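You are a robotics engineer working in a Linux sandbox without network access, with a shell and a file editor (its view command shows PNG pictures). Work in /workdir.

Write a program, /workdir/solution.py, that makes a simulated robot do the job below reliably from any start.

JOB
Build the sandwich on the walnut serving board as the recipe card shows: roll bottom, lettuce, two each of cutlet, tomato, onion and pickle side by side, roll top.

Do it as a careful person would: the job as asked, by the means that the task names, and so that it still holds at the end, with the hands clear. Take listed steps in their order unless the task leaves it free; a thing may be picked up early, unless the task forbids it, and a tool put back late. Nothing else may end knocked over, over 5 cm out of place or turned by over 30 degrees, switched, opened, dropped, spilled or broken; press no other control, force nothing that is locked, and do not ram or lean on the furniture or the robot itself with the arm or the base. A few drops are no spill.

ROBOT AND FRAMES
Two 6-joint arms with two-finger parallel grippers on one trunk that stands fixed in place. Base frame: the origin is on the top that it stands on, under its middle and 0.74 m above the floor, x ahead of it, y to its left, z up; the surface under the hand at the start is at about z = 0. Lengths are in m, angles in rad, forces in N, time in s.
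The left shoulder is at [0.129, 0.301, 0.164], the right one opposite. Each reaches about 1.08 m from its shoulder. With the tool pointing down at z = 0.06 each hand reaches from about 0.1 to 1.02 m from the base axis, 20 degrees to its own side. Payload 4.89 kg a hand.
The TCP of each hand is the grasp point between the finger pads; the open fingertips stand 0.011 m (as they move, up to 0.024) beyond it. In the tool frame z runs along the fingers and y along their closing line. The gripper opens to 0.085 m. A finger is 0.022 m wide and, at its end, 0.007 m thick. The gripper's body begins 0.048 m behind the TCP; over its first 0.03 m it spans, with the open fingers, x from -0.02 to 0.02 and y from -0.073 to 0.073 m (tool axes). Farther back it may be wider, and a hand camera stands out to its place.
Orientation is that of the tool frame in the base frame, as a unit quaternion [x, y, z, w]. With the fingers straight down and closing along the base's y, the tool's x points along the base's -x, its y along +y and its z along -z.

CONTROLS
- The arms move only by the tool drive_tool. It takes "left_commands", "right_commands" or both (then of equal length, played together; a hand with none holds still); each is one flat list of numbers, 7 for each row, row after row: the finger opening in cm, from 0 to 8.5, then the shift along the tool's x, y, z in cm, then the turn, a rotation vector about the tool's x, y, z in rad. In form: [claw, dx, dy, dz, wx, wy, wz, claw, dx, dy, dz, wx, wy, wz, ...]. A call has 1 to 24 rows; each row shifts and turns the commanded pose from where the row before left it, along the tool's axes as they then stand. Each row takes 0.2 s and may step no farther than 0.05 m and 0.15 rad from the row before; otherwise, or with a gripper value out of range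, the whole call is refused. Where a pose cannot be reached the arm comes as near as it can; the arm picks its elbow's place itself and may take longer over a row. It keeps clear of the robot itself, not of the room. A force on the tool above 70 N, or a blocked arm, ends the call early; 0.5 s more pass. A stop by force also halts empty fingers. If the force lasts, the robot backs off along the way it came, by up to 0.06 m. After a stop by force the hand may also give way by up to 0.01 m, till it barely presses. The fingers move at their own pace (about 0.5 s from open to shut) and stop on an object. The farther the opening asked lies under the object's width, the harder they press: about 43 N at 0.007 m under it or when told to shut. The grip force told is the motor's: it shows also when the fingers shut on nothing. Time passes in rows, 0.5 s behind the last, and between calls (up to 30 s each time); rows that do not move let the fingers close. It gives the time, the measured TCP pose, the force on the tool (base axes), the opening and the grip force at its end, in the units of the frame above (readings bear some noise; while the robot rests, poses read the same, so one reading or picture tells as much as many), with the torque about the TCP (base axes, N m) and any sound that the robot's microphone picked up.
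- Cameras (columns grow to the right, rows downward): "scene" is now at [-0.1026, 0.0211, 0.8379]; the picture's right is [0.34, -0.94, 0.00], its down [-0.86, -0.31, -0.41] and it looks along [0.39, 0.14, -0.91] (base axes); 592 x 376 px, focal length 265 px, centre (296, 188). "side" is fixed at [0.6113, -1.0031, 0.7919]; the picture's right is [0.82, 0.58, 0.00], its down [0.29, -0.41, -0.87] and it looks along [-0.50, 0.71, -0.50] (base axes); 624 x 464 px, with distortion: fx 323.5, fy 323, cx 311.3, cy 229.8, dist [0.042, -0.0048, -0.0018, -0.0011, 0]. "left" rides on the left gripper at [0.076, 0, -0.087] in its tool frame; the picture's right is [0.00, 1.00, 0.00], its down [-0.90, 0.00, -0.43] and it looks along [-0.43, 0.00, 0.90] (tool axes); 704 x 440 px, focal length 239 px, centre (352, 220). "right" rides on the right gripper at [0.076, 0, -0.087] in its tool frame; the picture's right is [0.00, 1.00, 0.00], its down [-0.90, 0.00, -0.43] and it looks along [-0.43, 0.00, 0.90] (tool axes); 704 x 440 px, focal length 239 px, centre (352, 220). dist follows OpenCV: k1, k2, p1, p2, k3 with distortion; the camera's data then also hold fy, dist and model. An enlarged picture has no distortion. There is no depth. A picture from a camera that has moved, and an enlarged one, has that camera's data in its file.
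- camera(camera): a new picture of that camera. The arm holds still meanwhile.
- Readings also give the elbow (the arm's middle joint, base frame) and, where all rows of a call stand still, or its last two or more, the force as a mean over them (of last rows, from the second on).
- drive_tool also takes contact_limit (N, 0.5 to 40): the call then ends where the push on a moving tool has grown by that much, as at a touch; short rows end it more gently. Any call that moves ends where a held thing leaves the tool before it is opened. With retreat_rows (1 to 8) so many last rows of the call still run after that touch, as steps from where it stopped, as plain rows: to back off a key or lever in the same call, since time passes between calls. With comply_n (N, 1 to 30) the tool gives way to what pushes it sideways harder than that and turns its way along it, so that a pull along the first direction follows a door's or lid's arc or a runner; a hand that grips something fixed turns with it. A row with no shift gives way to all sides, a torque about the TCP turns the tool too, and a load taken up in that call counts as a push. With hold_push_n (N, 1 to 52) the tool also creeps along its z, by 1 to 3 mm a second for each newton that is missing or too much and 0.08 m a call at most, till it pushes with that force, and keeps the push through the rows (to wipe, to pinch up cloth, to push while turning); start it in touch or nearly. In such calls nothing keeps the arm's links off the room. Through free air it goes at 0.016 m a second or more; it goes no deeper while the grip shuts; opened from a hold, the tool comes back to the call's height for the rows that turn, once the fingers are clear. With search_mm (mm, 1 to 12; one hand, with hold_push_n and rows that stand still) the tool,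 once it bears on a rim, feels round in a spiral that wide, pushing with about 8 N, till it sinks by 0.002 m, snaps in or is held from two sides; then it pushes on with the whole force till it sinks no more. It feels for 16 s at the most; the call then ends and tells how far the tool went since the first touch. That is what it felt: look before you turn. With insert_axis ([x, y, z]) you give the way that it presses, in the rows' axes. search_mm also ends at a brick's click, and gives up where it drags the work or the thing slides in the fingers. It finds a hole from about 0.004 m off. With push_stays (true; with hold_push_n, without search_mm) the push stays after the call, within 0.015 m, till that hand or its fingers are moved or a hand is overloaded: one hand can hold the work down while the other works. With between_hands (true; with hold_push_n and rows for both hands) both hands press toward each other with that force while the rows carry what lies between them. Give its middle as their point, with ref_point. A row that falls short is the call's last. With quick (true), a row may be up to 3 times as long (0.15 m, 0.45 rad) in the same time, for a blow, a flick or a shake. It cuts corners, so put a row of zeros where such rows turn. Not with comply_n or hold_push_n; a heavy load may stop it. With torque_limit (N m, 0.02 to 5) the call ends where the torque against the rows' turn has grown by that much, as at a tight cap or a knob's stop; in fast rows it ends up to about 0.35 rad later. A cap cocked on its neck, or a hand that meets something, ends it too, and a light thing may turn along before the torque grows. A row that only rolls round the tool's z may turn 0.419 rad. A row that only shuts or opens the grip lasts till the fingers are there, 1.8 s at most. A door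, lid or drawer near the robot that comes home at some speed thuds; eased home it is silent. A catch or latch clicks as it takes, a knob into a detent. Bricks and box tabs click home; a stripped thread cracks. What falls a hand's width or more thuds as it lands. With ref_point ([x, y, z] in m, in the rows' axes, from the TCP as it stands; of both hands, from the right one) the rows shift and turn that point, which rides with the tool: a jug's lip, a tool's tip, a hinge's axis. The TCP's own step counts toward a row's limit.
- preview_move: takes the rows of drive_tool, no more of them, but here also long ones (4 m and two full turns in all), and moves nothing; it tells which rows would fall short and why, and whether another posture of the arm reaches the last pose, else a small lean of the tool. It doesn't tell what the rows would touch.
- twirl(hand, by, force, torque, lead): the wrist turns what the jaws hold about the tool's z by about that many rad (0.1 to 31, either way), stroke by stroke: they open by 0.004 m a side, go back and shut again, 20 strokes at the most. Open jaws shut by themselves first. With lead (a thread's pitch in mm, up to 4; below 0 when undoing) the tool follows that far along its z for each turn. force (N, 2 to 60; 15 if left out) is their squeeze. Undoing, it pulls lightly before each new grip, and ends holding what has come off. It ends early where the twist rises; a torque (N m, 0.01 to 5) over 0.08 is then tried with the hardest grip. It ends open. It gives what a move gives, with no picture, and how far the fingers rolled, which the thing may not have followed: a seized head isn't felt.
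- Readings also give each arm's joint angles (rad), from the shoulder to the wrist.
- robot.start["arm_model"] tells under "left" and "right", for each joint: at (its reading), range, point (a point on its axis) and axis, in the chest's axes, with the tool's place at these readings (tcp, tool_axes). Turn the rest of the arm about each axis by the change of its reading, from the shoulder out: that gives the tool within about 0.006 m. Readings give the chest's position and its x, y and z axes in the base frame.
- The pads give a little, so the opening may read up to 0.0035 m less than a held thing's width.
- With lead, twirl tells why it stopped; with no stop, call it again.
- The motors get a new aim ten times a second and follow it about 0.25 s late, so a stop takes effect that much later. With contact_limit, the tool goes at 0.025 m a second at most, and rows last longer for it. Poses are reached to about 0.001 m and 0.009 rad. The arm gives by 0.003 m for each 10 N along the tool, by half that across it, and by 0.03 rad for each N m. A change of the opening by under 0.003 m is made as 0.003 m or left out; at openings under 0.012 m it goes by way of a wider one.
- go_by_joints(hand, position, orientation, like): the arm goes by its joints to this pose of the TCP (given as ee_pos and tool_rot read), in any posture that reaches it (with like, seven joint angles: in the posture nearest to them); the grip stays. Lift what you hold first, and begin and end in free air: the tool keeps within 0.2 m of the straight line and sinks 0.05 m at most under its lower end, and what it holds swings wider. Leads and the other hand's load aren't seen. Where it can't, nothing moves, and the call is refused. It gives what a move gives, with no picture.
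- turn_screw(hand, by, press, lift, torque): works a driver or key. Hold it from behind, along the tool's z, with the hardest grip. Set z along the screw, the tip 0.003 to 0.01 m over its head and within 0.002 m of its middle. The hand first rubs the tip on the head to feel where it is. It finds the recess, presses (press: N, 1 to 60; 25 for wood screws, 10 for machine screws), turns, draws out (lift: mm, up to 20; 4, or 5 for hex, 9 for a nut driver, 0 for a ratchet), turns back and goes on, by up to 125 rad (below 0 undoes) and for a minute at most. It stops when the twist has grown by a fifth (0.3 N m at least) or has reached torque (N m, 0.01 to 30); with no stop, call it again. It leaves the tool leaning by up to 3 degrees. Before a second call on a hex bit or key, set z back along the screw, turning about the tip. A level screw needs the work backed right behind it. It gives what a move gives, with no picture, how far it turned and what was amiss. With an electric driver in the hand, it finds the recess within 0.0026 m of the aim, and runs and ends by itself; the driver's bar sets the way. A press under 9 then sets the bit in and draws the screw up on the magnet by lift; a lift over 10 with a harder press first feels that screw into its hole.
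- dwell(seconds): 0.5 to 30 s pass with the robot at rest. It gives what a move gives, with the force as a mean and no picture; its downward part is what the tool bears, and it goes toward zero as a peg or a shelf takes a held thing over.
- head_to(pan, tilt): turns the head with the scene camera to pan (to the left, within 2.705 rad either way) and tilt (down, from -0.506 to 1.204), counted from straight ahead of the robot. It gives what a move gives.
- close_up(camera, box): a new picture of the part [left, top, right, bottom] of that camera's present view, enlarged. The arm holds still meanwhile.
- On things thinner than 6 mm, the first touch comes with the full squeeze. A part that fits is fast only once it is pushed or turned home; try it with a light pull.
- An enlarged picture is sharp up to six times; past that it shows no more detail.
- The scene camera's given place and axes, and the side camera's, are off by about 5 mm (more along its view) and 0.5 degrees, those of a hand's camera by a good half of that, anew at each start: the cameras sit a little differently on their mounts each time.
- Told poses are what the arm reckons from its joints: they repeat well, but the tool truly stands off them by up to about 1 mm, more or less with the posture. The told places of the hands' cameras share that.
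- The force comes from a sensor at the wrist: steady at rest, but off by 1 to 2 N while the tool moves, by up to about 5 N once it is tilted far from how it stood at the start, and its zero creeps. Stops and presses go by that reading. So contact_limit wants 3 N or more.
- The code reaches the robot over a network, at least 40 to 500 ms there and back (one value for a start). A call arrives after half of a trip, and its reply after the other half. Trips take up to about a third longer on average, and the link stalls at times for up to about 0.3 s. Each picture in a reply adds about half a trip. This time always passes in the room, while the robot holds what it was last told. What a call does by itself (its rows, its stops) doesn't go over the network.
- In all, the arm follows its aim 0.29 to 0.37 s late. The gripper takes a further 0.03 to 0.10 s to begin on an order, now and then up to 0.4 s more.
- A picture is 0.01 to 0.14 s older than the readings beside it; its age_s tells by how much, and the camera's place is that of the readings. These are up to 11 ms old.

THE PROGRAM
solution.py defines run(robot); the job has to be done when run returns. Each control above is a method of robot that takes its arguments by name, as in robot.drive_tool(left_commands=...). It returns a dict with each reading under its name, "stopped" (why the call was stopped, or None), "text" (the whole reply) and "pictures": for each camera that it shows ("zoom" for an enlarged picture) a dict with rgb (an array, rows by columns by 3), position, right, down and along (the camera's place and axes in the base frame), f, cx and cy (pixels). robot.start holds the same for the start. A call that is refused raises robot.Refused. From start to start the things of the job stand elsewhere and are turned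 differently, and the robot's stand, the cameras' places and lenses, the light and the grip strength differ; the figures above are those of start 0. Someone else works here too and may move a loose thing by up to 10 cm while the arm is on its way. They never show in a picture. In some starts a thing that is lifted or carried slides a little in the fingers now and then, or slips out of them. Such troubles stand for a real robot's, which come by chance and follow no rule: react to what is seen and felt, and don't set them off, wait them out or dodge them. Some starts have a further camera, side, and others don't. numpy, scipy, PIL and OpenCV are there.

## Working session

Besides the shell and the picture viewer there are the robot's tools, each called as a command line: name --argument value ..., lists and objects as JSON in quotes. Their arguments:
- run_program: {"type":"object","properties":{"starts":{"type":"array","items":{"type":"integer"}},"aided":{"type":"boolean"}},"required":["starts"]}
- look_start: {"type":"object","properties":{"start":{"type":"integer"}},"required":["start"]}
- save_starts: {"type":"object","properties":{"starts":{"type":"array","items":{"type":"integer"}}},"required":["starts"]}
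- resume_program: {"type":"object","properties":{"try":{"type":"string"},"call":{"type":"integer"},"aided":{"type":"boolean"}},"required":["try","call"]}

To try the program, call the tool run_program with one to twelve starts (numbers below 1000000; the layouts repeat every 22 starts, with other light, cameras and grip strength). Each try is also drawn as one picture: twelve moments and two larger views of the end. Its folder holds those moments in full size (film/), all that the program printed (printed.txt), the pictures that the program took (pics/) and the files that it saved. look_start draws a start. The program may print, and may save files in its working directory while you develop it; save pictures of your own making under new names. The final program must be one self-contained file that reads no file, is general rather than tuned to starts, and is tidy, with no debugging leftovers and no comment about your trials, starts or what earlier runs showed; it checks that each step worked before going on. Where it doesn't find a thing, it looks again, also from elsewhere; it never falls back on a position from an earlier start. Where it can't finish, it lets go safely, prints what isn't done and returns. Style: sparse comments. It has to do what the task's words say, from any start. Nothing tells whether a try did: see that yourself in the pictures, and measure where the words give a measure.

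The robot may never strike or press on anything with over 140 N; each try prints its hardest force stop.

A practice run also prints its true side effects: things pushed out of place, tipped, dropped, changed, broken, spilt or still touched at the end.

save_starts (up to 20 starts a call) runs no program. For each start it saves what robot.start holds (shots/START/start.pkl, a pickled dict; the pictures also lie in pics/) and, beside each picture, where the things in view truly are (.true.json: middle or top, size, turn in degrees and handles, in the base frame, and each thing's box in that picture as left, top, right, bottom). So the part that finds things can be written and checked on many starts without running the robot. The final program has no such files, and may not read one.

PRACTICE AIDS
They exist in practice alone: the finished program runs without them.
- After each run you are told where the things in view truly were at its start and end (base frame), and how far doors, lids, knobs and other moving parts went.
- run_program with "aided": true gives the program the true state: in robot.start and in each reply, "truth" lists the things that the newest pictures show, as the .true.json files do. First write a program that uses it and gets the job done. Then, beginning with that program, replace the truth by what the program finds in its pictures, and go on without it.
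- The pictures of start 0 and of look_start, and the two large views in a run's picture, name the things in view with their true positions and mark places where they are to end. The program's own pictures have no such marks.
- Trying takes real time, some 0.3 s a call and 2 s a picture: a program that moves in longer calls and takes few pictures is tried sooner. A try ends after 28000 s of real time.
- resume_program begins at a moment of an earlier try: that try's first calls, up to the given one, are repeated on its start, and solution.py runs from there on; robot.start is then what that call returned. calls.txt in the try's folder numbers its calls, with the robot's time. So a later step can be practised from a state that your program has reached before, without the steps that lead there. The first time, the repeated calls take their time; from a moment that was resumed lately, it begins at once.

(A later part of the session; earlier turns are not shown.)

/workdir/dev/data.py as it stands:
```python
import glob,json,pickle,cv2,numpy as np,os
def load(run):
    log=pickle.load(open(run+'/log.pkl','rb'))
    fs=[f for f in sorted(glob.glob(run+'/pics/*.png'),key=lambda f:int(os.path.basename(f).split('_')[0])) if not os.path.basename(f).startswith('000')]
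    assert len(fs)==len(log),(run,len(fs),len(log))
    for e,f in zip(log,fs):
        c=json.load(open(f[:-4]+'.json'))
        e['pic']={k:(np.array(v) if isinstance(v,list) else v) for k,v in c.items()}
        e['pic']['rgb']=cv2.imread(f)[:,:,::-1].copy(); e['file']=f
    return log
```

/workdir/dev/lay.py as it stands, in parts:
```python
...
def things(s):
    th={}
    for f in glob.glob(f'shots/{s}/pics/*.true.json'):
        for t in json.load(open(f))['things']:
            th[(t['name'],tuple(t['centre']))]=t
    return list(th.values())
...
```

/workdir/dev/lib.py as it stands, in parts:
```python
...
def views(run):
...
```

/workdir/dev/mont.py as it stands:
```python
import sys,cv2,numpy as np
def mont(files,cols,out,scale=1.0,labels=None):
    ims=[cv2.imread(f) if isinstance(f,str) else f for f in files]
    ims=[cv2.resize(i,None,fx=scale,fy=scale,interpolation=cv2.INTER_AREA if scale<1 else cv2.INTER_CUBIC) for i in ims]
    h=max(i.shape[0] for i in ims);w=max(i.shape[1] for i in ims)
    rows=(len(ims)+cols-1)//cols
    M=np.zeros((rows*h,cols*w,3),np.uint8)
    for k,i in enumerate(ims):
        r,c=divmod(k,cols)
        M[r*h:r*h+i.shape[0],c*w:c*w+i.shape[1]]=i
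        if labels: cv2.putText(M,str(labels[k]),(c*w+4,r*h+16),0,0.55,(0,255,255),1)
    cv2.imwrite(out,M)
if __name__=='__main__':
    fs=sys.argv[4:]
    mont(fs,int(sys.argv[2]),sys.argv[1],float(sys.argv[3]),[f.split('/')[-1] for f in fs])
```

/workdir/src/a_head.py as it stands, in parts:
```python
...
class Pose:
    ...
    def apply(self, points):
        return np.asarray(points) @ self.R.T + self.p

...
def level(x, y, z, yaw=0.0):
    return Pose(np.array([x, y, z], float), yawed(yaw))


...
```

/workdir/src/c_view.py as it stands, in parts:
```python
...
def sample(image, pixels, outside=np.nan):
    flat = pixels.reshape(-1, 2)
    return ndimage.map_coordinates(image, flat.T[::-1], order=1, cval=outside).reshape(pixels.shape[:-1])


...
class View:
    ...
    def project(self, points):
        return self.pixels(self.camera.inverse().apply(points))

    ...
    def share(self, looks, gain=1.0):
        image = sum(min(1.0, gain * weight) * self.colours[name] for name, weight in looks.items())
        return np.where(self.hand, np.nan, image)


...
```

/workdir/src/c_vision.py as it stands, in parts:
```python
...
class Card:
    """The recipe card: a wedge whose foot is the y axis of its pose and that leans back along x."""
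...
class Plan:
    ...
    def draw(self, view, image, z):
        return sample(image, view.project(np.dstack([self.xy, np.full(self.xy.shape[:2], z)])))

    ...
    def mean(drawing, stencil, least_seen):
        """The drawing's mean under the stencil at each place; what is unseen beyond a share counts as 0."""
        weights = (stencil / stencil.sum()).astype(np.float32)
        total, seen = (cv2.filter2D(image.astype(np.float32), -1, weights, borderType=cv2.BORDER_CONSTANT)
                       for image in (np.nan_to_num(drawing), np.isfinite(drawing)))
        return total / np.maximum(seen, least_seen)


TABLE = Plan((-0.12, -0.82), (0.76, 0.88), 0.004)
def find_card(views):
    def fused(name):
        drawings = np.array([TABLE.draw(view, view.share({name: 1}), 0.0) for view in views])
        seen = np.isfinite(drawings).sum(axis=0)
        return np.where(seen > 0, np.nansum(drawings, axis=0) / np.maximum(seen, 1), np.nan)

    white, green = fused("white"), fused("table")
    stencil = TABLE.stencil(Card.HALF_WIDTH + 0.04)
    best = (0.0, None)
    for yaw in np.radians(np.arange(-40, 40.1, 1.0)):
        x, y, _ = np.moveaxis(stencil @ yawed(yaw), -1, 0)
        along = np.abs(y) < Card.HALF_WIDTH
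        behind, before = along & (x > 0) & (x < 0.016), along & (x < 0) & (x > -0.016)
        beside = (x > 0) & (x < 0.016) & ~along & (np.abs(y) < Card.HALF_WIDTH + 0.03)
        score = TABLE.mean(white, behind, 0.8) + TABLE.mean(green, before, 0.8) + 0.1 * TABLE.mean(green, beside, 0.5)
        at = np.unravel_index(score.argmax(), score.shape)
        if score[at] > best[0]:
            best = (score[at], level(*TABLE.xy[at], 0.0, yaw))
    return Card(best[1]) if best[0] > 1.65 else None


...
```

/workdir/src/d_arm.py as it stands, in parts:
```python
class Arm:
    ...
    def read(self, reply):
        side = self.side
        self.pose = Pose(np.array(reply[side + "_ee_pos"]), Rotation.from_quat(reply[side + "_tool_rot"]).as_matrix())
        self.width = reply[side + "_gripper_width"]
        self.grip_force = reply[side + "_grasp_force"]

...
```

View /workdir/dev/m1.png

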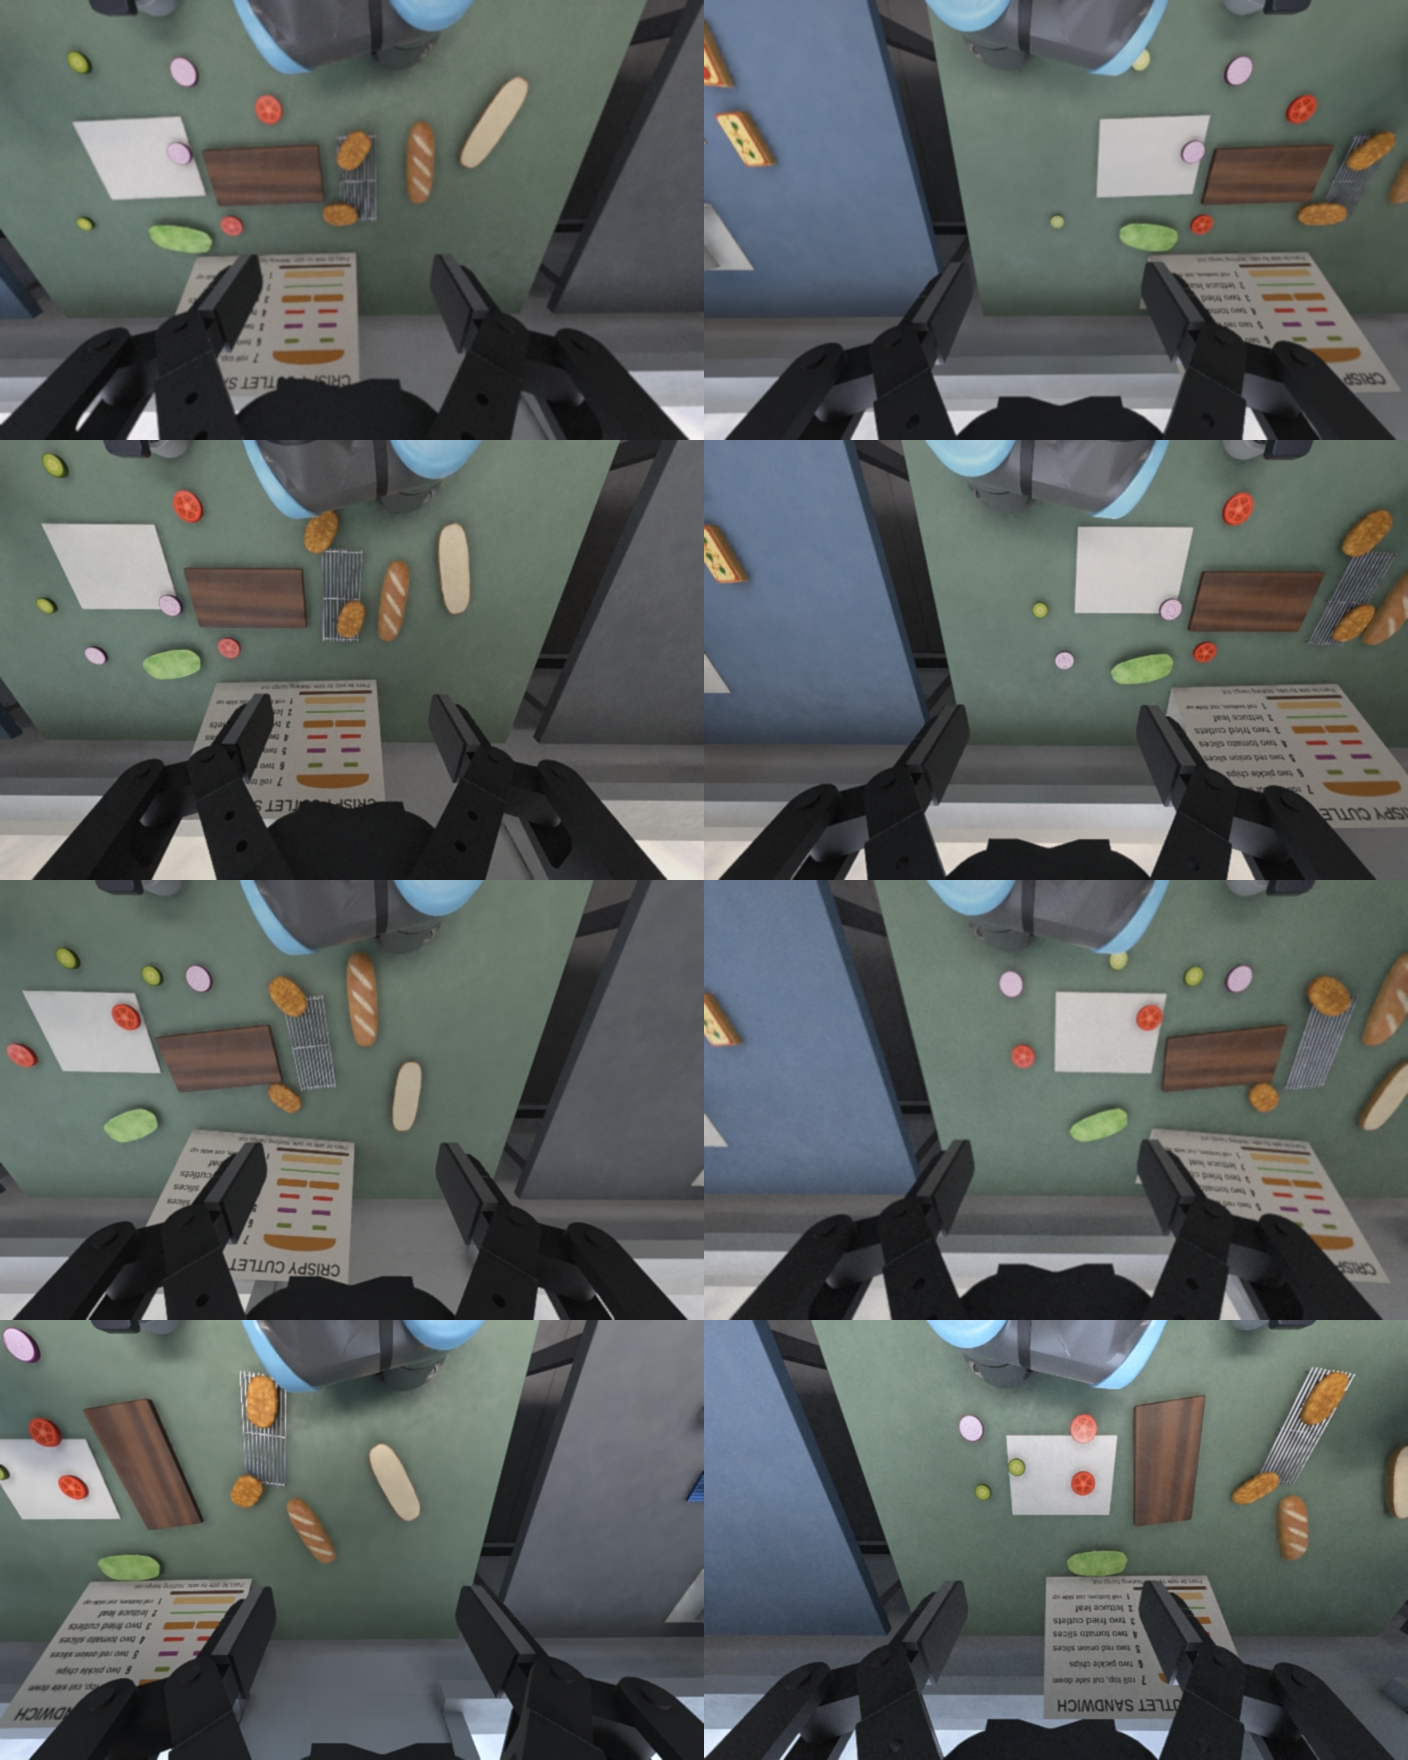

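```bash
cd /workdir; cat > dev/t4.py <<'E'
from lib import *
from lay import things
ims=[]
for r in sorted(glob.glob('runs/008*')):
    log=views(r)
    tc=[t for t in things(int(r.split('start')[1])%22) if t['name']=='recipe card'][0]
    T=level(*tc['centre'][:2],0,np.radians(tc['yaw']+90))@level(-.0965,0,0)
    for e in log[:2]:
        v=e['view']
        pts=T.apply([[0.006,y,0.004] for y in np.linspace(-.19,.19,20)])
        uv=v.project(pts)
        print(r,e['side'],np.nanmedian(np.stack([sample(v.rgb[:,:,i],uv) for i in range(3)],1),0).round(),{k:round(float(np.nanmedian(sample(c,uv))),2) for k,c in v.colours.items() if np.nanmedian(sample(c,uv))>.05})
        im=np.clip(v.rgb[:,:,::-1],0,255).astype(np.uint8).copy()
        im[v.hand]//=2; im[v.hand,2]+=60
        C=Card(T)
        for q in v.project(T.apply([[x,y,z] for y in(-.21,.21) for x,z in ((0,0),(.53*.265,.265))])): cv2.circle(im,tuple(int(a) for a in q),3,(0,255,255),1)
        ims.append(im)
mont(ims[:8],2,'dev/m1.png',1.0)
E
python3 dev/t4.py
```

```text
runs/008_start22 left [121. 118. 113.] {'table': 0.07, 'white': 0.67, 'other': 0.21}
runs/008_start22 right [125. 122. 116.] {'white': 0.74, 'other': 0.17}
runs/008_start24 left [125. 123. 116.] {'white': 0.75, 'other': 0.14}
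runs/008_start24 right [118. 116. 109.] {'table': 0.12, 'white': 0.61, 'other': 0.21}
runs/008_start25 left [103. 106.  99.] {'table': 0.41, 'white': 0.24, 'other': 0.3}
runs/008_start25 right [131. 128. 122.] {'white': 0.79, 'other': 0.13}
runs/008_start28 left [106. 111. 103.] {'table': 0.3, 'white': 0.26, 'other': 0.29}
runs/008_start28 right [129. 127. 124.] {'white': 0.71, 'other': 0.23}
runs/008_start39 left [118. 118. 112.] {'table': 0.15, 'white': 0.56, 'other': 0.27}
runs/008_start39 right [124. 121. 117.] {'white': 0.7, 'other': 0.21}
runs/008_start41 left [135. 134. 131.] {'white': 0.77, 'other': 0.18}
runs/008_start41 right [157. 157. 153.] {'white': 0.87, 'other': 0.08}
```

View /workdir/dev/m1.png

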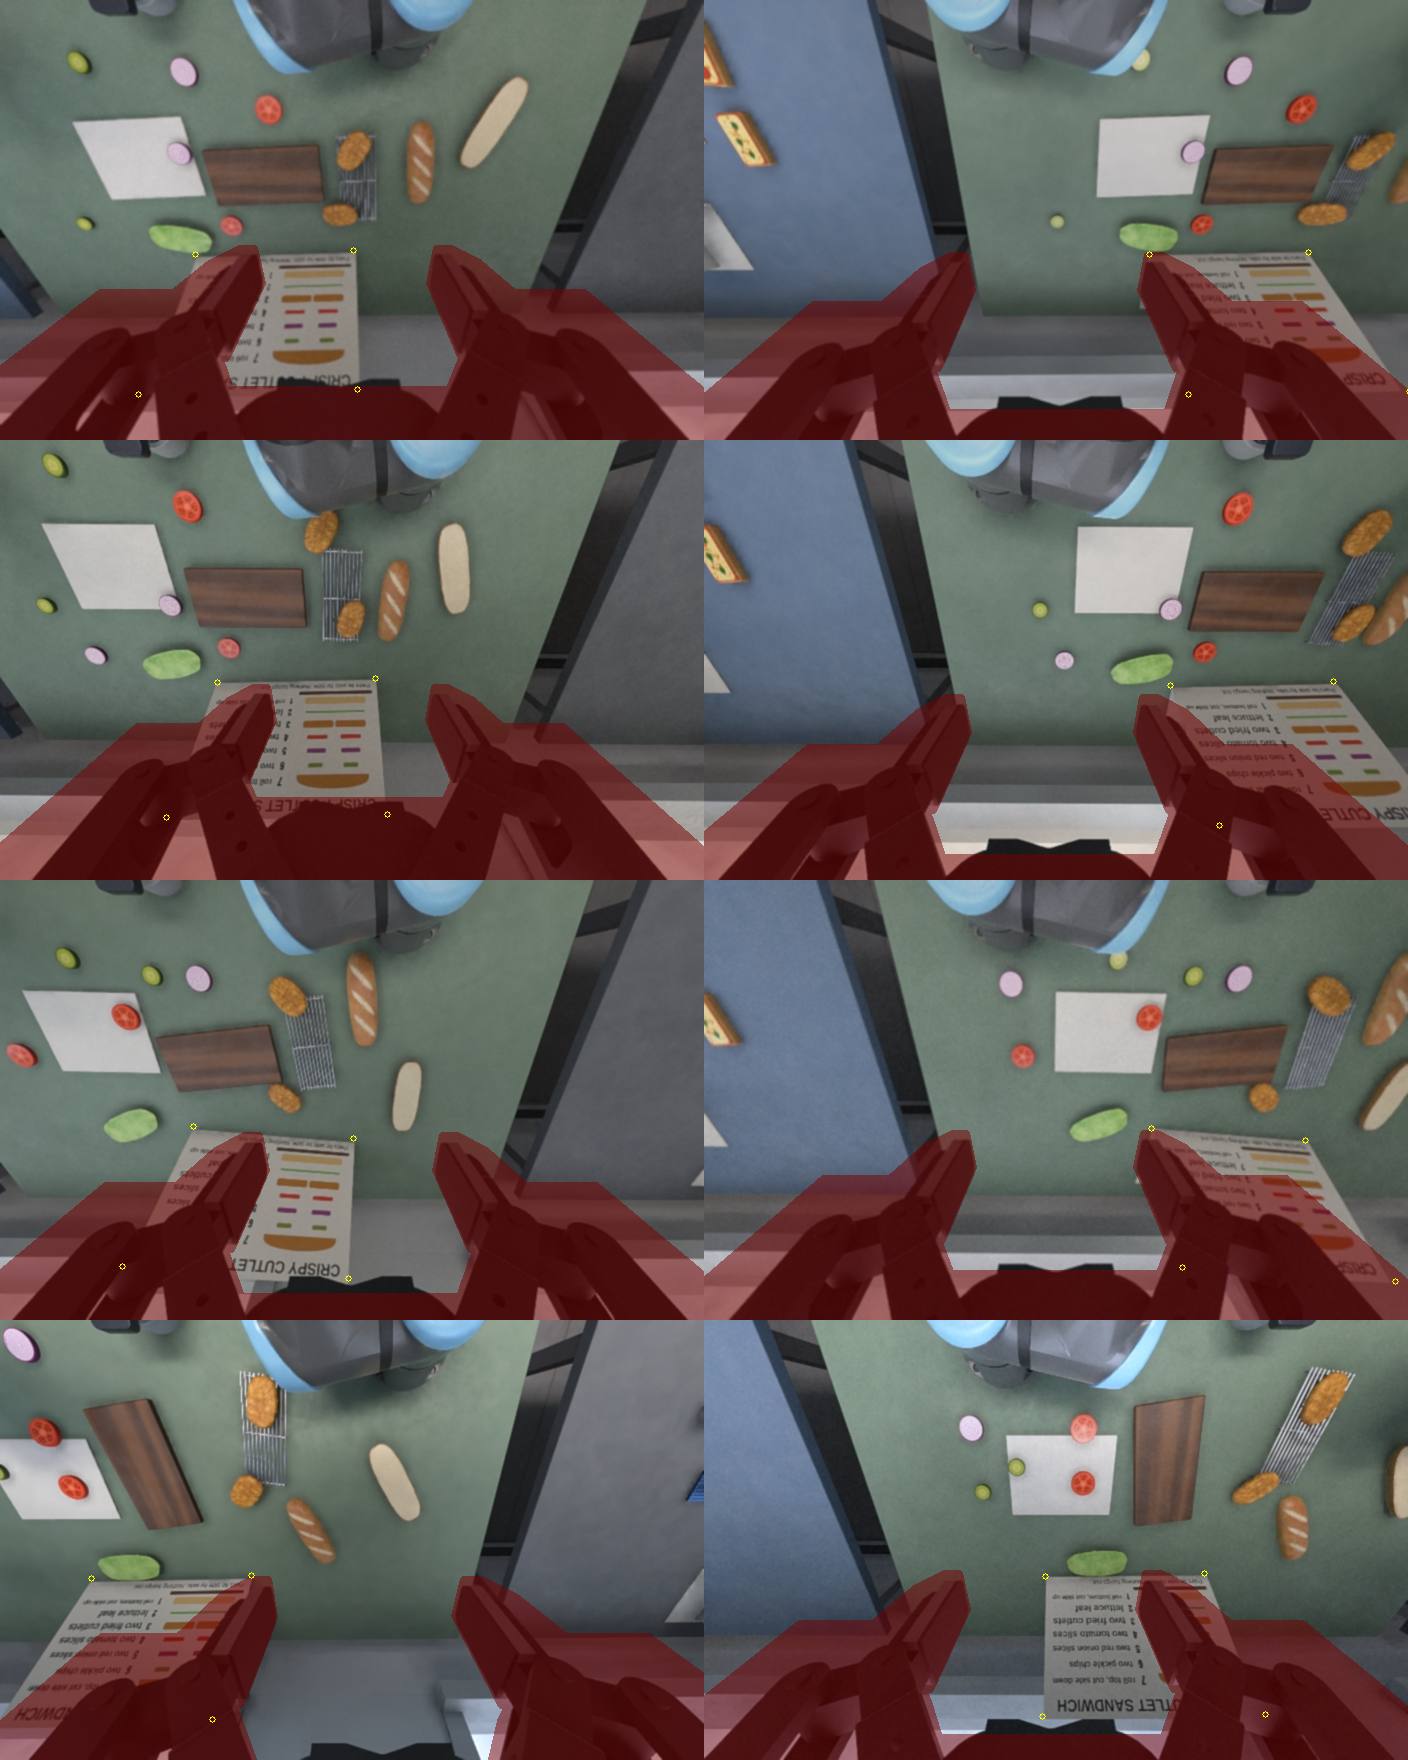

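```bash
cd /workdir; python3 - <<'E'
s=open('src/c_vision.py').read()
s=s.replace('''    def fused(name):
        drawings = np.array([TABLE.draw(view, view.share({name: 1}), 0.0) for view in views])''','''    def fused(looks):
        drawings = np.array([TABLE.draw(view, view.share(looks), 0.0) for view in views])''')
s=s.replace('white, green = fused("white"), fused("table")','white, green = fused({"white": 1, "other": 0.8}), fused({"table": 1})')
s=s.replace('+ 0.1 * TABLE.mean(green, beside, 0.5)','+ 0.3 * TABLE.mean(green, beside, 0.5)')
s=s.replace('    return Card(best[1]) if best[0] > 1.65 else None','    print(best[0])\n    return Card(best[1]) if best[0] > 1.5 else None')
open('src/c_vision.py','w').write(s)
E
time python3 dev/t3.py
```

```text
1.8693297
runs/008_start22 card [-1. 12.  0.] -1.0 2.3s
    rolom1:0.96,0.47! rolop1:0.84,0.47! letaf1:0.98 friet2:0.94,0.88 tomce2:1.00,1.00 redce2:0.98,0.92 picip2:0.99,0.95 walrd1:0.97 2.6s
    rolom1: rolop1: letaf1:0.97 friet2:0.97,0.76 tomce2:1.00,1.00 redce2:0.97,0.94 picip2:0.82,0.43 walrd1:0.94 2.5s
     roll bot 0 0.97 [0.8 1.4 0.9] yaw 0.2 tilt 2.4 q 1.00  | [0.8 1.4 0.5] yaw 0.2 tilt 2.4 q 0.91 1.1s
     roll top 0 0.79 [ 2.8  0.3 -1.4] yaw 0.0 tilt 1.5 q 1.00  | [ 2.8  0.3 -1.4] yaw 0.0 tilt 1.4 q 0.85 0.8s
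     cutlet   21 0.99 [ 2.2 -1.  -0.4] yaw -0.5 tilt 21.4 q 1.00  | [ 2.7 -0.8 -0.5] yaw -0.5 tilt 21.6 q 0.86 0.7s
     cutlet   0 0.99 [ 0.8 -0.8 -0.6] yaw -1.4 tilt 4.8 q 1.00  | [ 0.5 -1.4 -0.5] yaw -1.4 tilt 0.4 q 0.83 0.6s
     serving  0 0.95 [ 0.6 -1.5 -1.4] yaw 0.1 tilt 1.1 q 1.00 0.7s
     lettuce  None 0.96 [ 1.5 -0.3  0.4] yaw 0.2 tilt 2.8 q 1.00  | [ 1.5 -0.3  0.2] yaw 0.2 tilt 2.0 q 0.82 1.0s
     tomato s 0 0.96 [1.3 1.2 0.6] yaw 0.0 tilt 4.5 q 1.00  | [ 1.1  1.2 -0.3] yaw 0.0 tilt 3.0 q 0.90 0.2s
     onion sl 0 0.77 [ 1.3  2.7 -0.1] yaw 0.0 tilt 8.0 q 1.00  | [ 1.1  2.8 -0.5] yaw 0.0 tilt 6.9 q 0.90 0.2s
     pickle c 0 0.63 [0.8 2.3 0.9] yaw 0.0 tilt 5.4 q 0.88  | [0.3 1.4 0.8] yaw 0.0 tilt 13.4 q 0.82 0.1s
1.8526906
runs/008_start24 card [2. 0. 0.] -0.0 2.2s
    rolom1:0.97,0.48! rolop1:0.83,0.48! letaf1:0.98 friet2:0.94,0.91 tomce2:1.00,0.99 redce2:0.94,0.92 picip2:0.98,0.97 walrd1:0.98 2.4s
    rolom1: rolop1:0.64! letaf1:0.96 friet2:0.94,0.87 tomce2:1.00,1.00 redce2:0.95,0.91 picip2:0.94 walrd1:0.93 2.3s
     roll bot 0 0.97 [0.5 0.8 2. ] yaw -0.6 tilt 5.9 q 1.00  | [0.7 0.1 1. ] yaw -0.6 tilt 1.5 q 0.92 0.9s
     roll top 0 0.79 [ 0.7 -1.1 -1.1] yaw -0.6 tilt 4.0 q 1.00  | [ 0.9 -1.1 -1.2] yaw -0.7 tilt 3.8 q 0.88 0.6s
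     cutlet   13 0.99 [-0.  -1.1 -0.1] yaw -2.8 tilt 12.5 q 1.00  | [-0.1 -1.1 -0.1] yaw -2.8 tilt 12.2 q 0.90 0.7s
     cutlet   0 0.98 [ 0.6 -0.1  1.4] yaw -2.6 tilt 5.7 q 0.99  | [0.6 0.5 0.9] yaw -2.6 tilt 1.8 q 0.88 0.6s
     serving  0 0.96 [ 0.2 -1.2 -0.8] yaw -0.2 tilt 0.5 q 1.00 0.7s
     lettuce  None 0.97 [ 3.   0.6 -1.6] yaw 0.2 tilt 4.9 q 1.00  | [ 3.   0.6 -1.7] yaw 0.3 tilt 4.7 q 0.74 0.9s
     tomato s 0 0.98 [2.3 1.  0.8] yaw 0.0 tilt 3.0 q 1.00  | [ 2.4  1.  -0.1] yaw 0.0 tilt 0.3 q 0.90 0.2s
     onion sl 0 0.90 [ 1.8  0.5 -0.6] yaw 0.0 tilt 3.7 q 1.00  | [ 1.8  0.3 -0.9] yaw 0.0 tilt 2.5 q 0.96 0.2s
     pickle c 0 0.99 [ 1.6  1.  -0.7] yaw 0.0 tilt 7.2 q 1.00  | [ 1.4  1.2 -1.2] yaw 0.0 tilt 2.3 q 0.96 0.2s
1.8173741
runs/008_start25 card [ 0. -2.  0.] 0.0 2.4s
    rolom1:0.95,0.49! rolop1:0.84,0.45! letaf1:0.97 friet2:0.96,0.87 tomce2:1.00,0.99 redce2:0.96 picip2:0.99,0.99 walrd1:0.95 2.3s
    rolom1:0.75,0.42! rolop1:0.81!,0.41! letaf1:0.98 friet2:0.93,0.91 tomce2:1.00,0.99 redce2:0.97,0.94 picip2:0.97,0.77 walrd1:0.95 2.4s
     roll bot 0 0.95 [2.5 0.  1. ] yaw 0.3 tilt 3.7 q 1.00  | [ 2.5  0.  -0. ] yaw 0.3 tilt 3.4 q 0.89 1.0s
     roll top 0 0.81 [ 3.2 -3.  -1.1] yaw -0.4 tilt 13.8 q 1.00  | [ 3.4 -4.1 -1.5] yaw -0.4 tilt 8.4 q 0.87 0.6s
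     cutlet   22 0.96 [ 2.1 -1.4  0.3] yaw 4.1 tilt 22.3 q 1.00  | [ 2.4 -1.3 -0.3] yaw 4.1 tilt 22.4 q 0.95 0.5s
     cutlet   0 0.98 [ 2.2 -0.6 -1.7] yaw -2.7 tilt 5.3 q 0.99  | [ 1.7 -0.1 -0.4] yaw -2.7 tilt 1.8 q 0.93 0.5s
     serving  0 0.96 [ 1.7 -2.8 -1. ] yaw 0.2 tilt 0.4 q 1.00 0.6s
     lettuce  None 0.98 [ 1.6  0.6 -1.7] yaw 1.1 tilt 9.3 q 0.99  | [ 1.7  0.6 -1.8] yaw 1.2 tilt 4.7 q 0.72 0.9s
     tomato s 0 0.96 [ 0.   0.6 -0.6] yaw 0.0 tilt 2.8 q 1.00  | [ 0.   0.4 -1.1] yaw 0.0 tilt 0.6 q 0.95 0.2s
     onion sl 0 0.79 [-0.   1.2 -0. ] yaw 0.0 tilt 4.6 q 1.00  | [-0.   1.2 -0.1] yaw 0.0 tilt 4.3 q 0.95 0.1s
     pickle c 0 0.58 [-1.3  1.4  0.6] yaw 0.0 tilt 13.4 q 1.00  | [-1.7  1.  -0.2] yaw 0.0 tilt 13.2 q 0.86 0.1s
1.673112
runs/008_start28 card [ 6. 10.  0.] -1.0 2.2s
    rolom1:0.97,0.47!,0.41! rolop1:0.81,0.47! letaf1:0.96 friet2:0.98,0.95 tomce2:0.99,0.99 redce1:0.97 picip2:0.51 walrd1:0.98 2.4s
    rolom1:0.63,0.49! rolop1:0.82 letaf1:0.97 friet2:0.98,0.94 tomce2:1.00,0.98 redce2:0.94 picip2:0.98,0.97 walrd1:0.96 2.4s
     roll bot 0 0.89 [ 1.4 -0.4  2.8] yaw 0.2 tilt 1.5 q 1.00  | [ 1.1 -0.   1.8] yaw 0.2 tilt 1.6 q 0.90 0.8s
     roll top 0 0.69 [ 0.8  0.8 -0. ] yaw 0.6 tilt 10.1 q 0.97  | [-0.2  2.8 -0.4] yaw 0.6 tilt 0.7 q 0.89 0.6s
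     cutlet   15 0.98 [ 1.3 -0.6  1.4] yaw -4.3 tilt 15.2 q 0.99  | [ 1.2 -0.6  1. ] yaw -4.3 tilt 15.3 q 0.93 0.6s
     cutlet   0 0.75 [ 1.8 -1.7  0.3] yaw -2.3 tilt 3.3 q 1.00  | [ 1.9 -1.8  0.1] yaw -2.3 tilt 2.5 q 0.82 0.6s
     serving  0 0.93 [ 1.1 -1.5  0.3] yaw 0.1 tilt 0.4 q 1.00 0.7s
     lettuce  None 0.96 [ 1.2 -0.  -1.1] yaw 0.3 tilt 5.5 q 1.00  | [ 1.3 -0.  -1.2] yaw 0.4 tilt 1.2 q 0.77 0.8s
     tomato s 10 0.98 [0.2 0.9 1. ] yaw 0.0 tilt 9.8 q 1.00  | [0.2 0.9 0.7] yaw 0.0 tilt 9.7 q 0.67 0.2s
     onion sl 0 0.64 [-0.5  1.9  0.2] yaw 0.0 tilt 6.9 q 0.96  | [-1.   1.9 -0.1] yaw 0.0 tilt 1.7 q 0.90 0.2s
     pickle c 0 0.99 [0.6 0.6 0.7] yaw 0.0 tilt 5.2 q 1.00  | [0.8 0.6 0. ] yaw 0.0 tilt 3.3 q 0.93 0.2s
1.8483776
runs/008_start39 card [ 1. -3.  0.] 1.0 2.4s
    rolom1:0.93,0.49! rolop1:0.84,0.43! letaf1:0.98 friet2:0.95,0.93 tomce2:1.00,1.00 redce2:0.96,0.86 picip2:0.99,0.91 walrd1:0.92 2.3s
    rolom1: rolop1:0.72! letaf1:0.97 friet2:0.97,0.94 tomce2:1.00,1.00 redce2:0.92,0.86 picip2:0.95,0.90 walrd1:0.91 2.5s
     roll bot 0 0.96 [2.  2.  1.2] yaw -0.0 tilt 1.1 q 1.00  | [2. 2. 1.] yaw -0.0 tilt 1.2 q 0.97 0.9s
     roll top 0 0.81 [ 3.2  1.9 -0.2] yaw -0.0 tilt 2.6 q 1.00  | [ 3.2  1.9 -0.6] yaw -0.0 tilt 2.7 q 0.92 0.6s
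     cutlet   0 0.98 [ 2.  -1.9 -2.8] yaw -1.0 tilt 1.3 q 1.00  | [ 2.1 -2.  -1.1] yaw -1.0 tilt 0.7 q 0.91 0.6s
     cutlet   0 0.99 [ 3.   0.4 -0.7] yaw -2.5 tilt 2.7 q 0.99  | [ 3.1  0.4 -0.1] yaw -2.5 tilt 2.2 q 0.93 0.7s
     serving  0 0.94 [ 2.9 -0.9 -0.5] yaw 0.5 tilt 0.1 q 1.00 0.8s
     lettuce  None 0.97 [-0.7 -1.1  0.1] yaw 0.2 tilt 1.7 q 1.00  | [-0.7 -1.1  0. ] yaw 0.2 tilt 0.8 q 0.89 0.9s
     tomato s 0 0.94 [-0.2  0.1  0.3] yaw 0.0 tilt 5.4 q 1.00  | [ 0.2  0.1 -0.1] yaw 0.0 tilt 2.0 q 0.87 0.2s
     onion sl 0 0.78 [-0.9  0.8 -0.5] yaw 0.0 tilt 8.0 q 1.00  | [-0.5  0.8 -0.7] yaw 0.0 tilt 2.6 q 0.96 0.2s
     pickle c 0 0.65 [-1.1  0.8  1.3] yaw 0.0 tilt 8.8 q 1.00  | [-1.9  0.1  1.6] yaw 0.0 tilt 22.8 q 0.78 0.1s
1.9697821
runs/008_start41 card [-1.  0.  0.] -0.0 2.5s
    rolom1:0.68,0.51! rolop1:0.82 letaf1:0.97 friet2:0.90,0.85 tomce2:0.99,0.51 redce2:0.97,0.93 picip2:0.98,0.97 walrd1:0.97 2.6s
    rolom1: rolop1: letaf1:0.98 friet2:0.94,0.64 tomce2:1.00 redce2:0.94,0.83 picip2:0.97,0.96 walrd1:0.93 2.6s
     roll bot 0 0.93 [1.2 1.6 3.1] yaw -0.9 tilt 9.2 q 1.00  | [1.7 1.2 1.9] yaw -0.8 tilt 4.4 q 0.90 1.2s
     roll top 0 0.81 [1.  1.  2.5] yaw 0.2 tilt 1.4 q 1.00  | [1.  1.6 0.3] yaw 0.2 tilt 2.5 q 0.90 0.7s
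     cutlet   0 0.87 [ 1.7 -0.   0.3] yaw -1.5 tilt 5.5 q 1.00  | [ 2.1 -0.1  0.1] yaw -1.5 tilt 2.4 q 0.80 0.6s
     cutlet   0 0.84 [ 1.8  0.  -0.7] yaw -3.5 tilt 2.5 q 0.99  | [ 1.4 -0.1 -0.1] yaw -3.4 tilt 1.2 q 0.90 0.5s
     serving  0 0.97 [ 1.3 -0.4 -0.6] yaw 0.1 tilt 0.9 q 0.99 0.7s
     lettuce  None 0.97 [ 1.1 -0.2 -0.5] yaw -0.1 tilt 2.1 q 1.00  | [ 1.1 -0.2 -0.6] yaw -0.1 tilt 1.4 q 0.73 1.0s
real	1m59.726s
user	1m59.787s
sys	0m1.416s
```

```bash
cd /workdir; sed -i '/    print(best\[0\])/d' src/c_vision.py; ls runs/*/pics | grep -i zoom | head; for f in $(ls runs/*/pics/*zoom*.json | head -2); do cat $f; echo; done; python3 - <<'E'
import sys; sys.path.insert(0,'dev')
from lay import things
import numpy as np
seen=set()
for t in things(0): print({k:v for k,v in t.items() if k not in('box','own_corners')})
for s in range(22):
    print(s,[(t['name'][:3],t['tilt'],t['centre'][2]) for t in things(s) if t.get('tilt',0)>2])
E
```

```text
001_zoom.json
001_zoom.png
002_zoom.json
002_zoom.png
001_zoom.json
001_zoom.png
002_zoom.json
002_zoom.png
005_zoom.json
005_zoom.png
{"position": [-0.1026, 0.021, 0.8379], "right": [0.3438, -0.939, 0.0], "down": [-0.8565, -0.3136, -0.41], "along": [0.385, 0.1409, -0.9121], "f": 783.9, "cx": 182.4, "cy": 479.8, "age_s": 0.075}
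{"position": [0.6113, -1.0031, 0.7919], "right": [0.8165, 0.5773, 0.0], "down": [0.2894, -0.4094, -0.8652], "along": [-0.4995, 0.7065, -0.5013], "f": 2222.1, "cx": -548.6, "cy": -301.5, "age_s": 0.071}
{'name': 'roll bottom', 'centre': [0.234, 0.619, 0.01], 'size': [0.18, 0.058, 0.02], 'yaw': 155.0, 'tilt': 0, 'foot_top_z': [0.0, 0.02]}
{'name': 'lettuce leaf', 'centre': [0.49, -0.094, 0.019], 'corners': [[0.499, -0.162, 0.016], [0.522, -0.032, 0.017], [0.472, -0.031, 0.017], [0.463, -0.162, 0.015]], 'top_z': 0.021, 'lies_open': 1.0}
{'name': 'fried cutlet', 'centre': [0.281, 0.338, 0.021], 'size': [0.054, 0.085, 0.016], 'yaw': 57.0, 'tilt': 0, 'foot_top_z': [0.013, 0.029]}
{'name': 'fried cutlet', 'centre': [0.426, 0.305, 0.02], 'size': [0.054, 0.085, 0.016], 'yaw': -169.0, 'tilt': 21, 'foot_top_z': [-0.004, 0.044]}
{'name': 'tomato slice', 'centre': [0.461, 0.036, 0.005], 'size': [0.052, 0.052, 0.009], 'yaw': -88.0, 'tilt': 0, 'foot_top_z': [0.0, 0.009]}
{'name': 'tomato slice', 'centre': [0.201, 0.169, 0.005], 'size': [0.052, 0.052, 0.009], 'yaw': -114.0, 'tilt': 0, 'foot_top_z': [0.0, 0.009]}
{'name': 'red onion slice', 'centre': [0.135, 0.019, 0.005], 'size': [0.048, 0.048, 0.009], 'yaw': 156.0, 'tilt': 0, 'foot_top_z': [0.0, 0.009]}
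{'name': 'red onion slice', 'centre': [0.284, -0.033, 0.011], 'size': [0.048, 0.048, 0.009], 'yaw': 64.0, 'tilt': 0, 'foot_top_z': [0.006, 0.015]}
{'name': 'pickle chip', 'centre': [0.118, -0.171, 0.005], 'size': [0.036, 0.036, 0.009], 'yaw': -162.0, 'tilt': 0, 'foot_top_z': [0.0, 0.009]}
{'name': 'pickle chip', 'centre': [0.451, -0.323, 0.005], 'size': [0.036, 0.036, 0.009], 'yaw': -21.0, 'tilt': 0, 'foot_top_z': [0.0, 0.009]}
{'name': 'roll top', 'centre': [0.315, 0.486, 0.013], 'size': [0.18, 0.058, 0.026], 'yaw': 5.0, 'tilt': 0, 'foot_top_z': [0.0, 0.026]}
{'name': 'walnut serving board', 'centre': [0.338, 0.142, 0.008], 'size': [0.25, 0.13, 0.016], 'yaw': -88.0, 'tilt': 0, 'foot_top_z': [0.0, 0.016]}
{'name': 'recipe card', 'centre': [0.646, 0.134, 0.133], 'size': [0.42, 0.193, 0.265], 'yaw': -89.0, 'tilt': 0, 'foot_top_z': [0.0, 0.265]}
{'name': 'white prep mat', 'centre': [0.3, -0.122, 0.003], 'size': [0.225, 0.17, 0.006], 'yaw': -88.0, 'tilt': 0, 'foot_top_z': [0.0, 0.006]}
{'name': 'small draining rack', 'centre': [0.349, 0.347, 0.007], 'size': [0.083, 0.2, 0.013], 'yaw': -88.0, 'tilt': 0, 'foot_top_z': [0.0, 0.013]}
0 [('fri', 21, 0.02)]
1 []
2 [('fri', 13, 0.015)]
3 [('fri', 22, 0.02)]
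4 [('fri', 13, 0.015), ('fri', 20, 0.02)]
5 [('fri', 13, 0.015)]
6 [('fri', 15, 0.016), ('tom', 10, 0.009)]
7 [('tom', 8, 0.008)]
8 []
9 []
10 [('fri', 3, 0.021)]
11 []
12 [('fri', 20, 0.019)]
13 [('pic', 19, 0.01)]
14 [('fri', 18, 0.017), ('red', 12, 0.009)]
15 []
16 [('fri', 14, 0.015)]
17 []
18 [('fri', 14, 0.016)]
19 []
20 [('fri', 27, 0.017), ('fri', 21, 0.02)]
21 []
```

```bash
cd /workdir; python3 dev/lay.py >/dev/null; python3 -c "
import cv2; im=cv2.imread('dev/m1.png'); print(im.shape)"
```

```text
(1620, 1800, 3)
```

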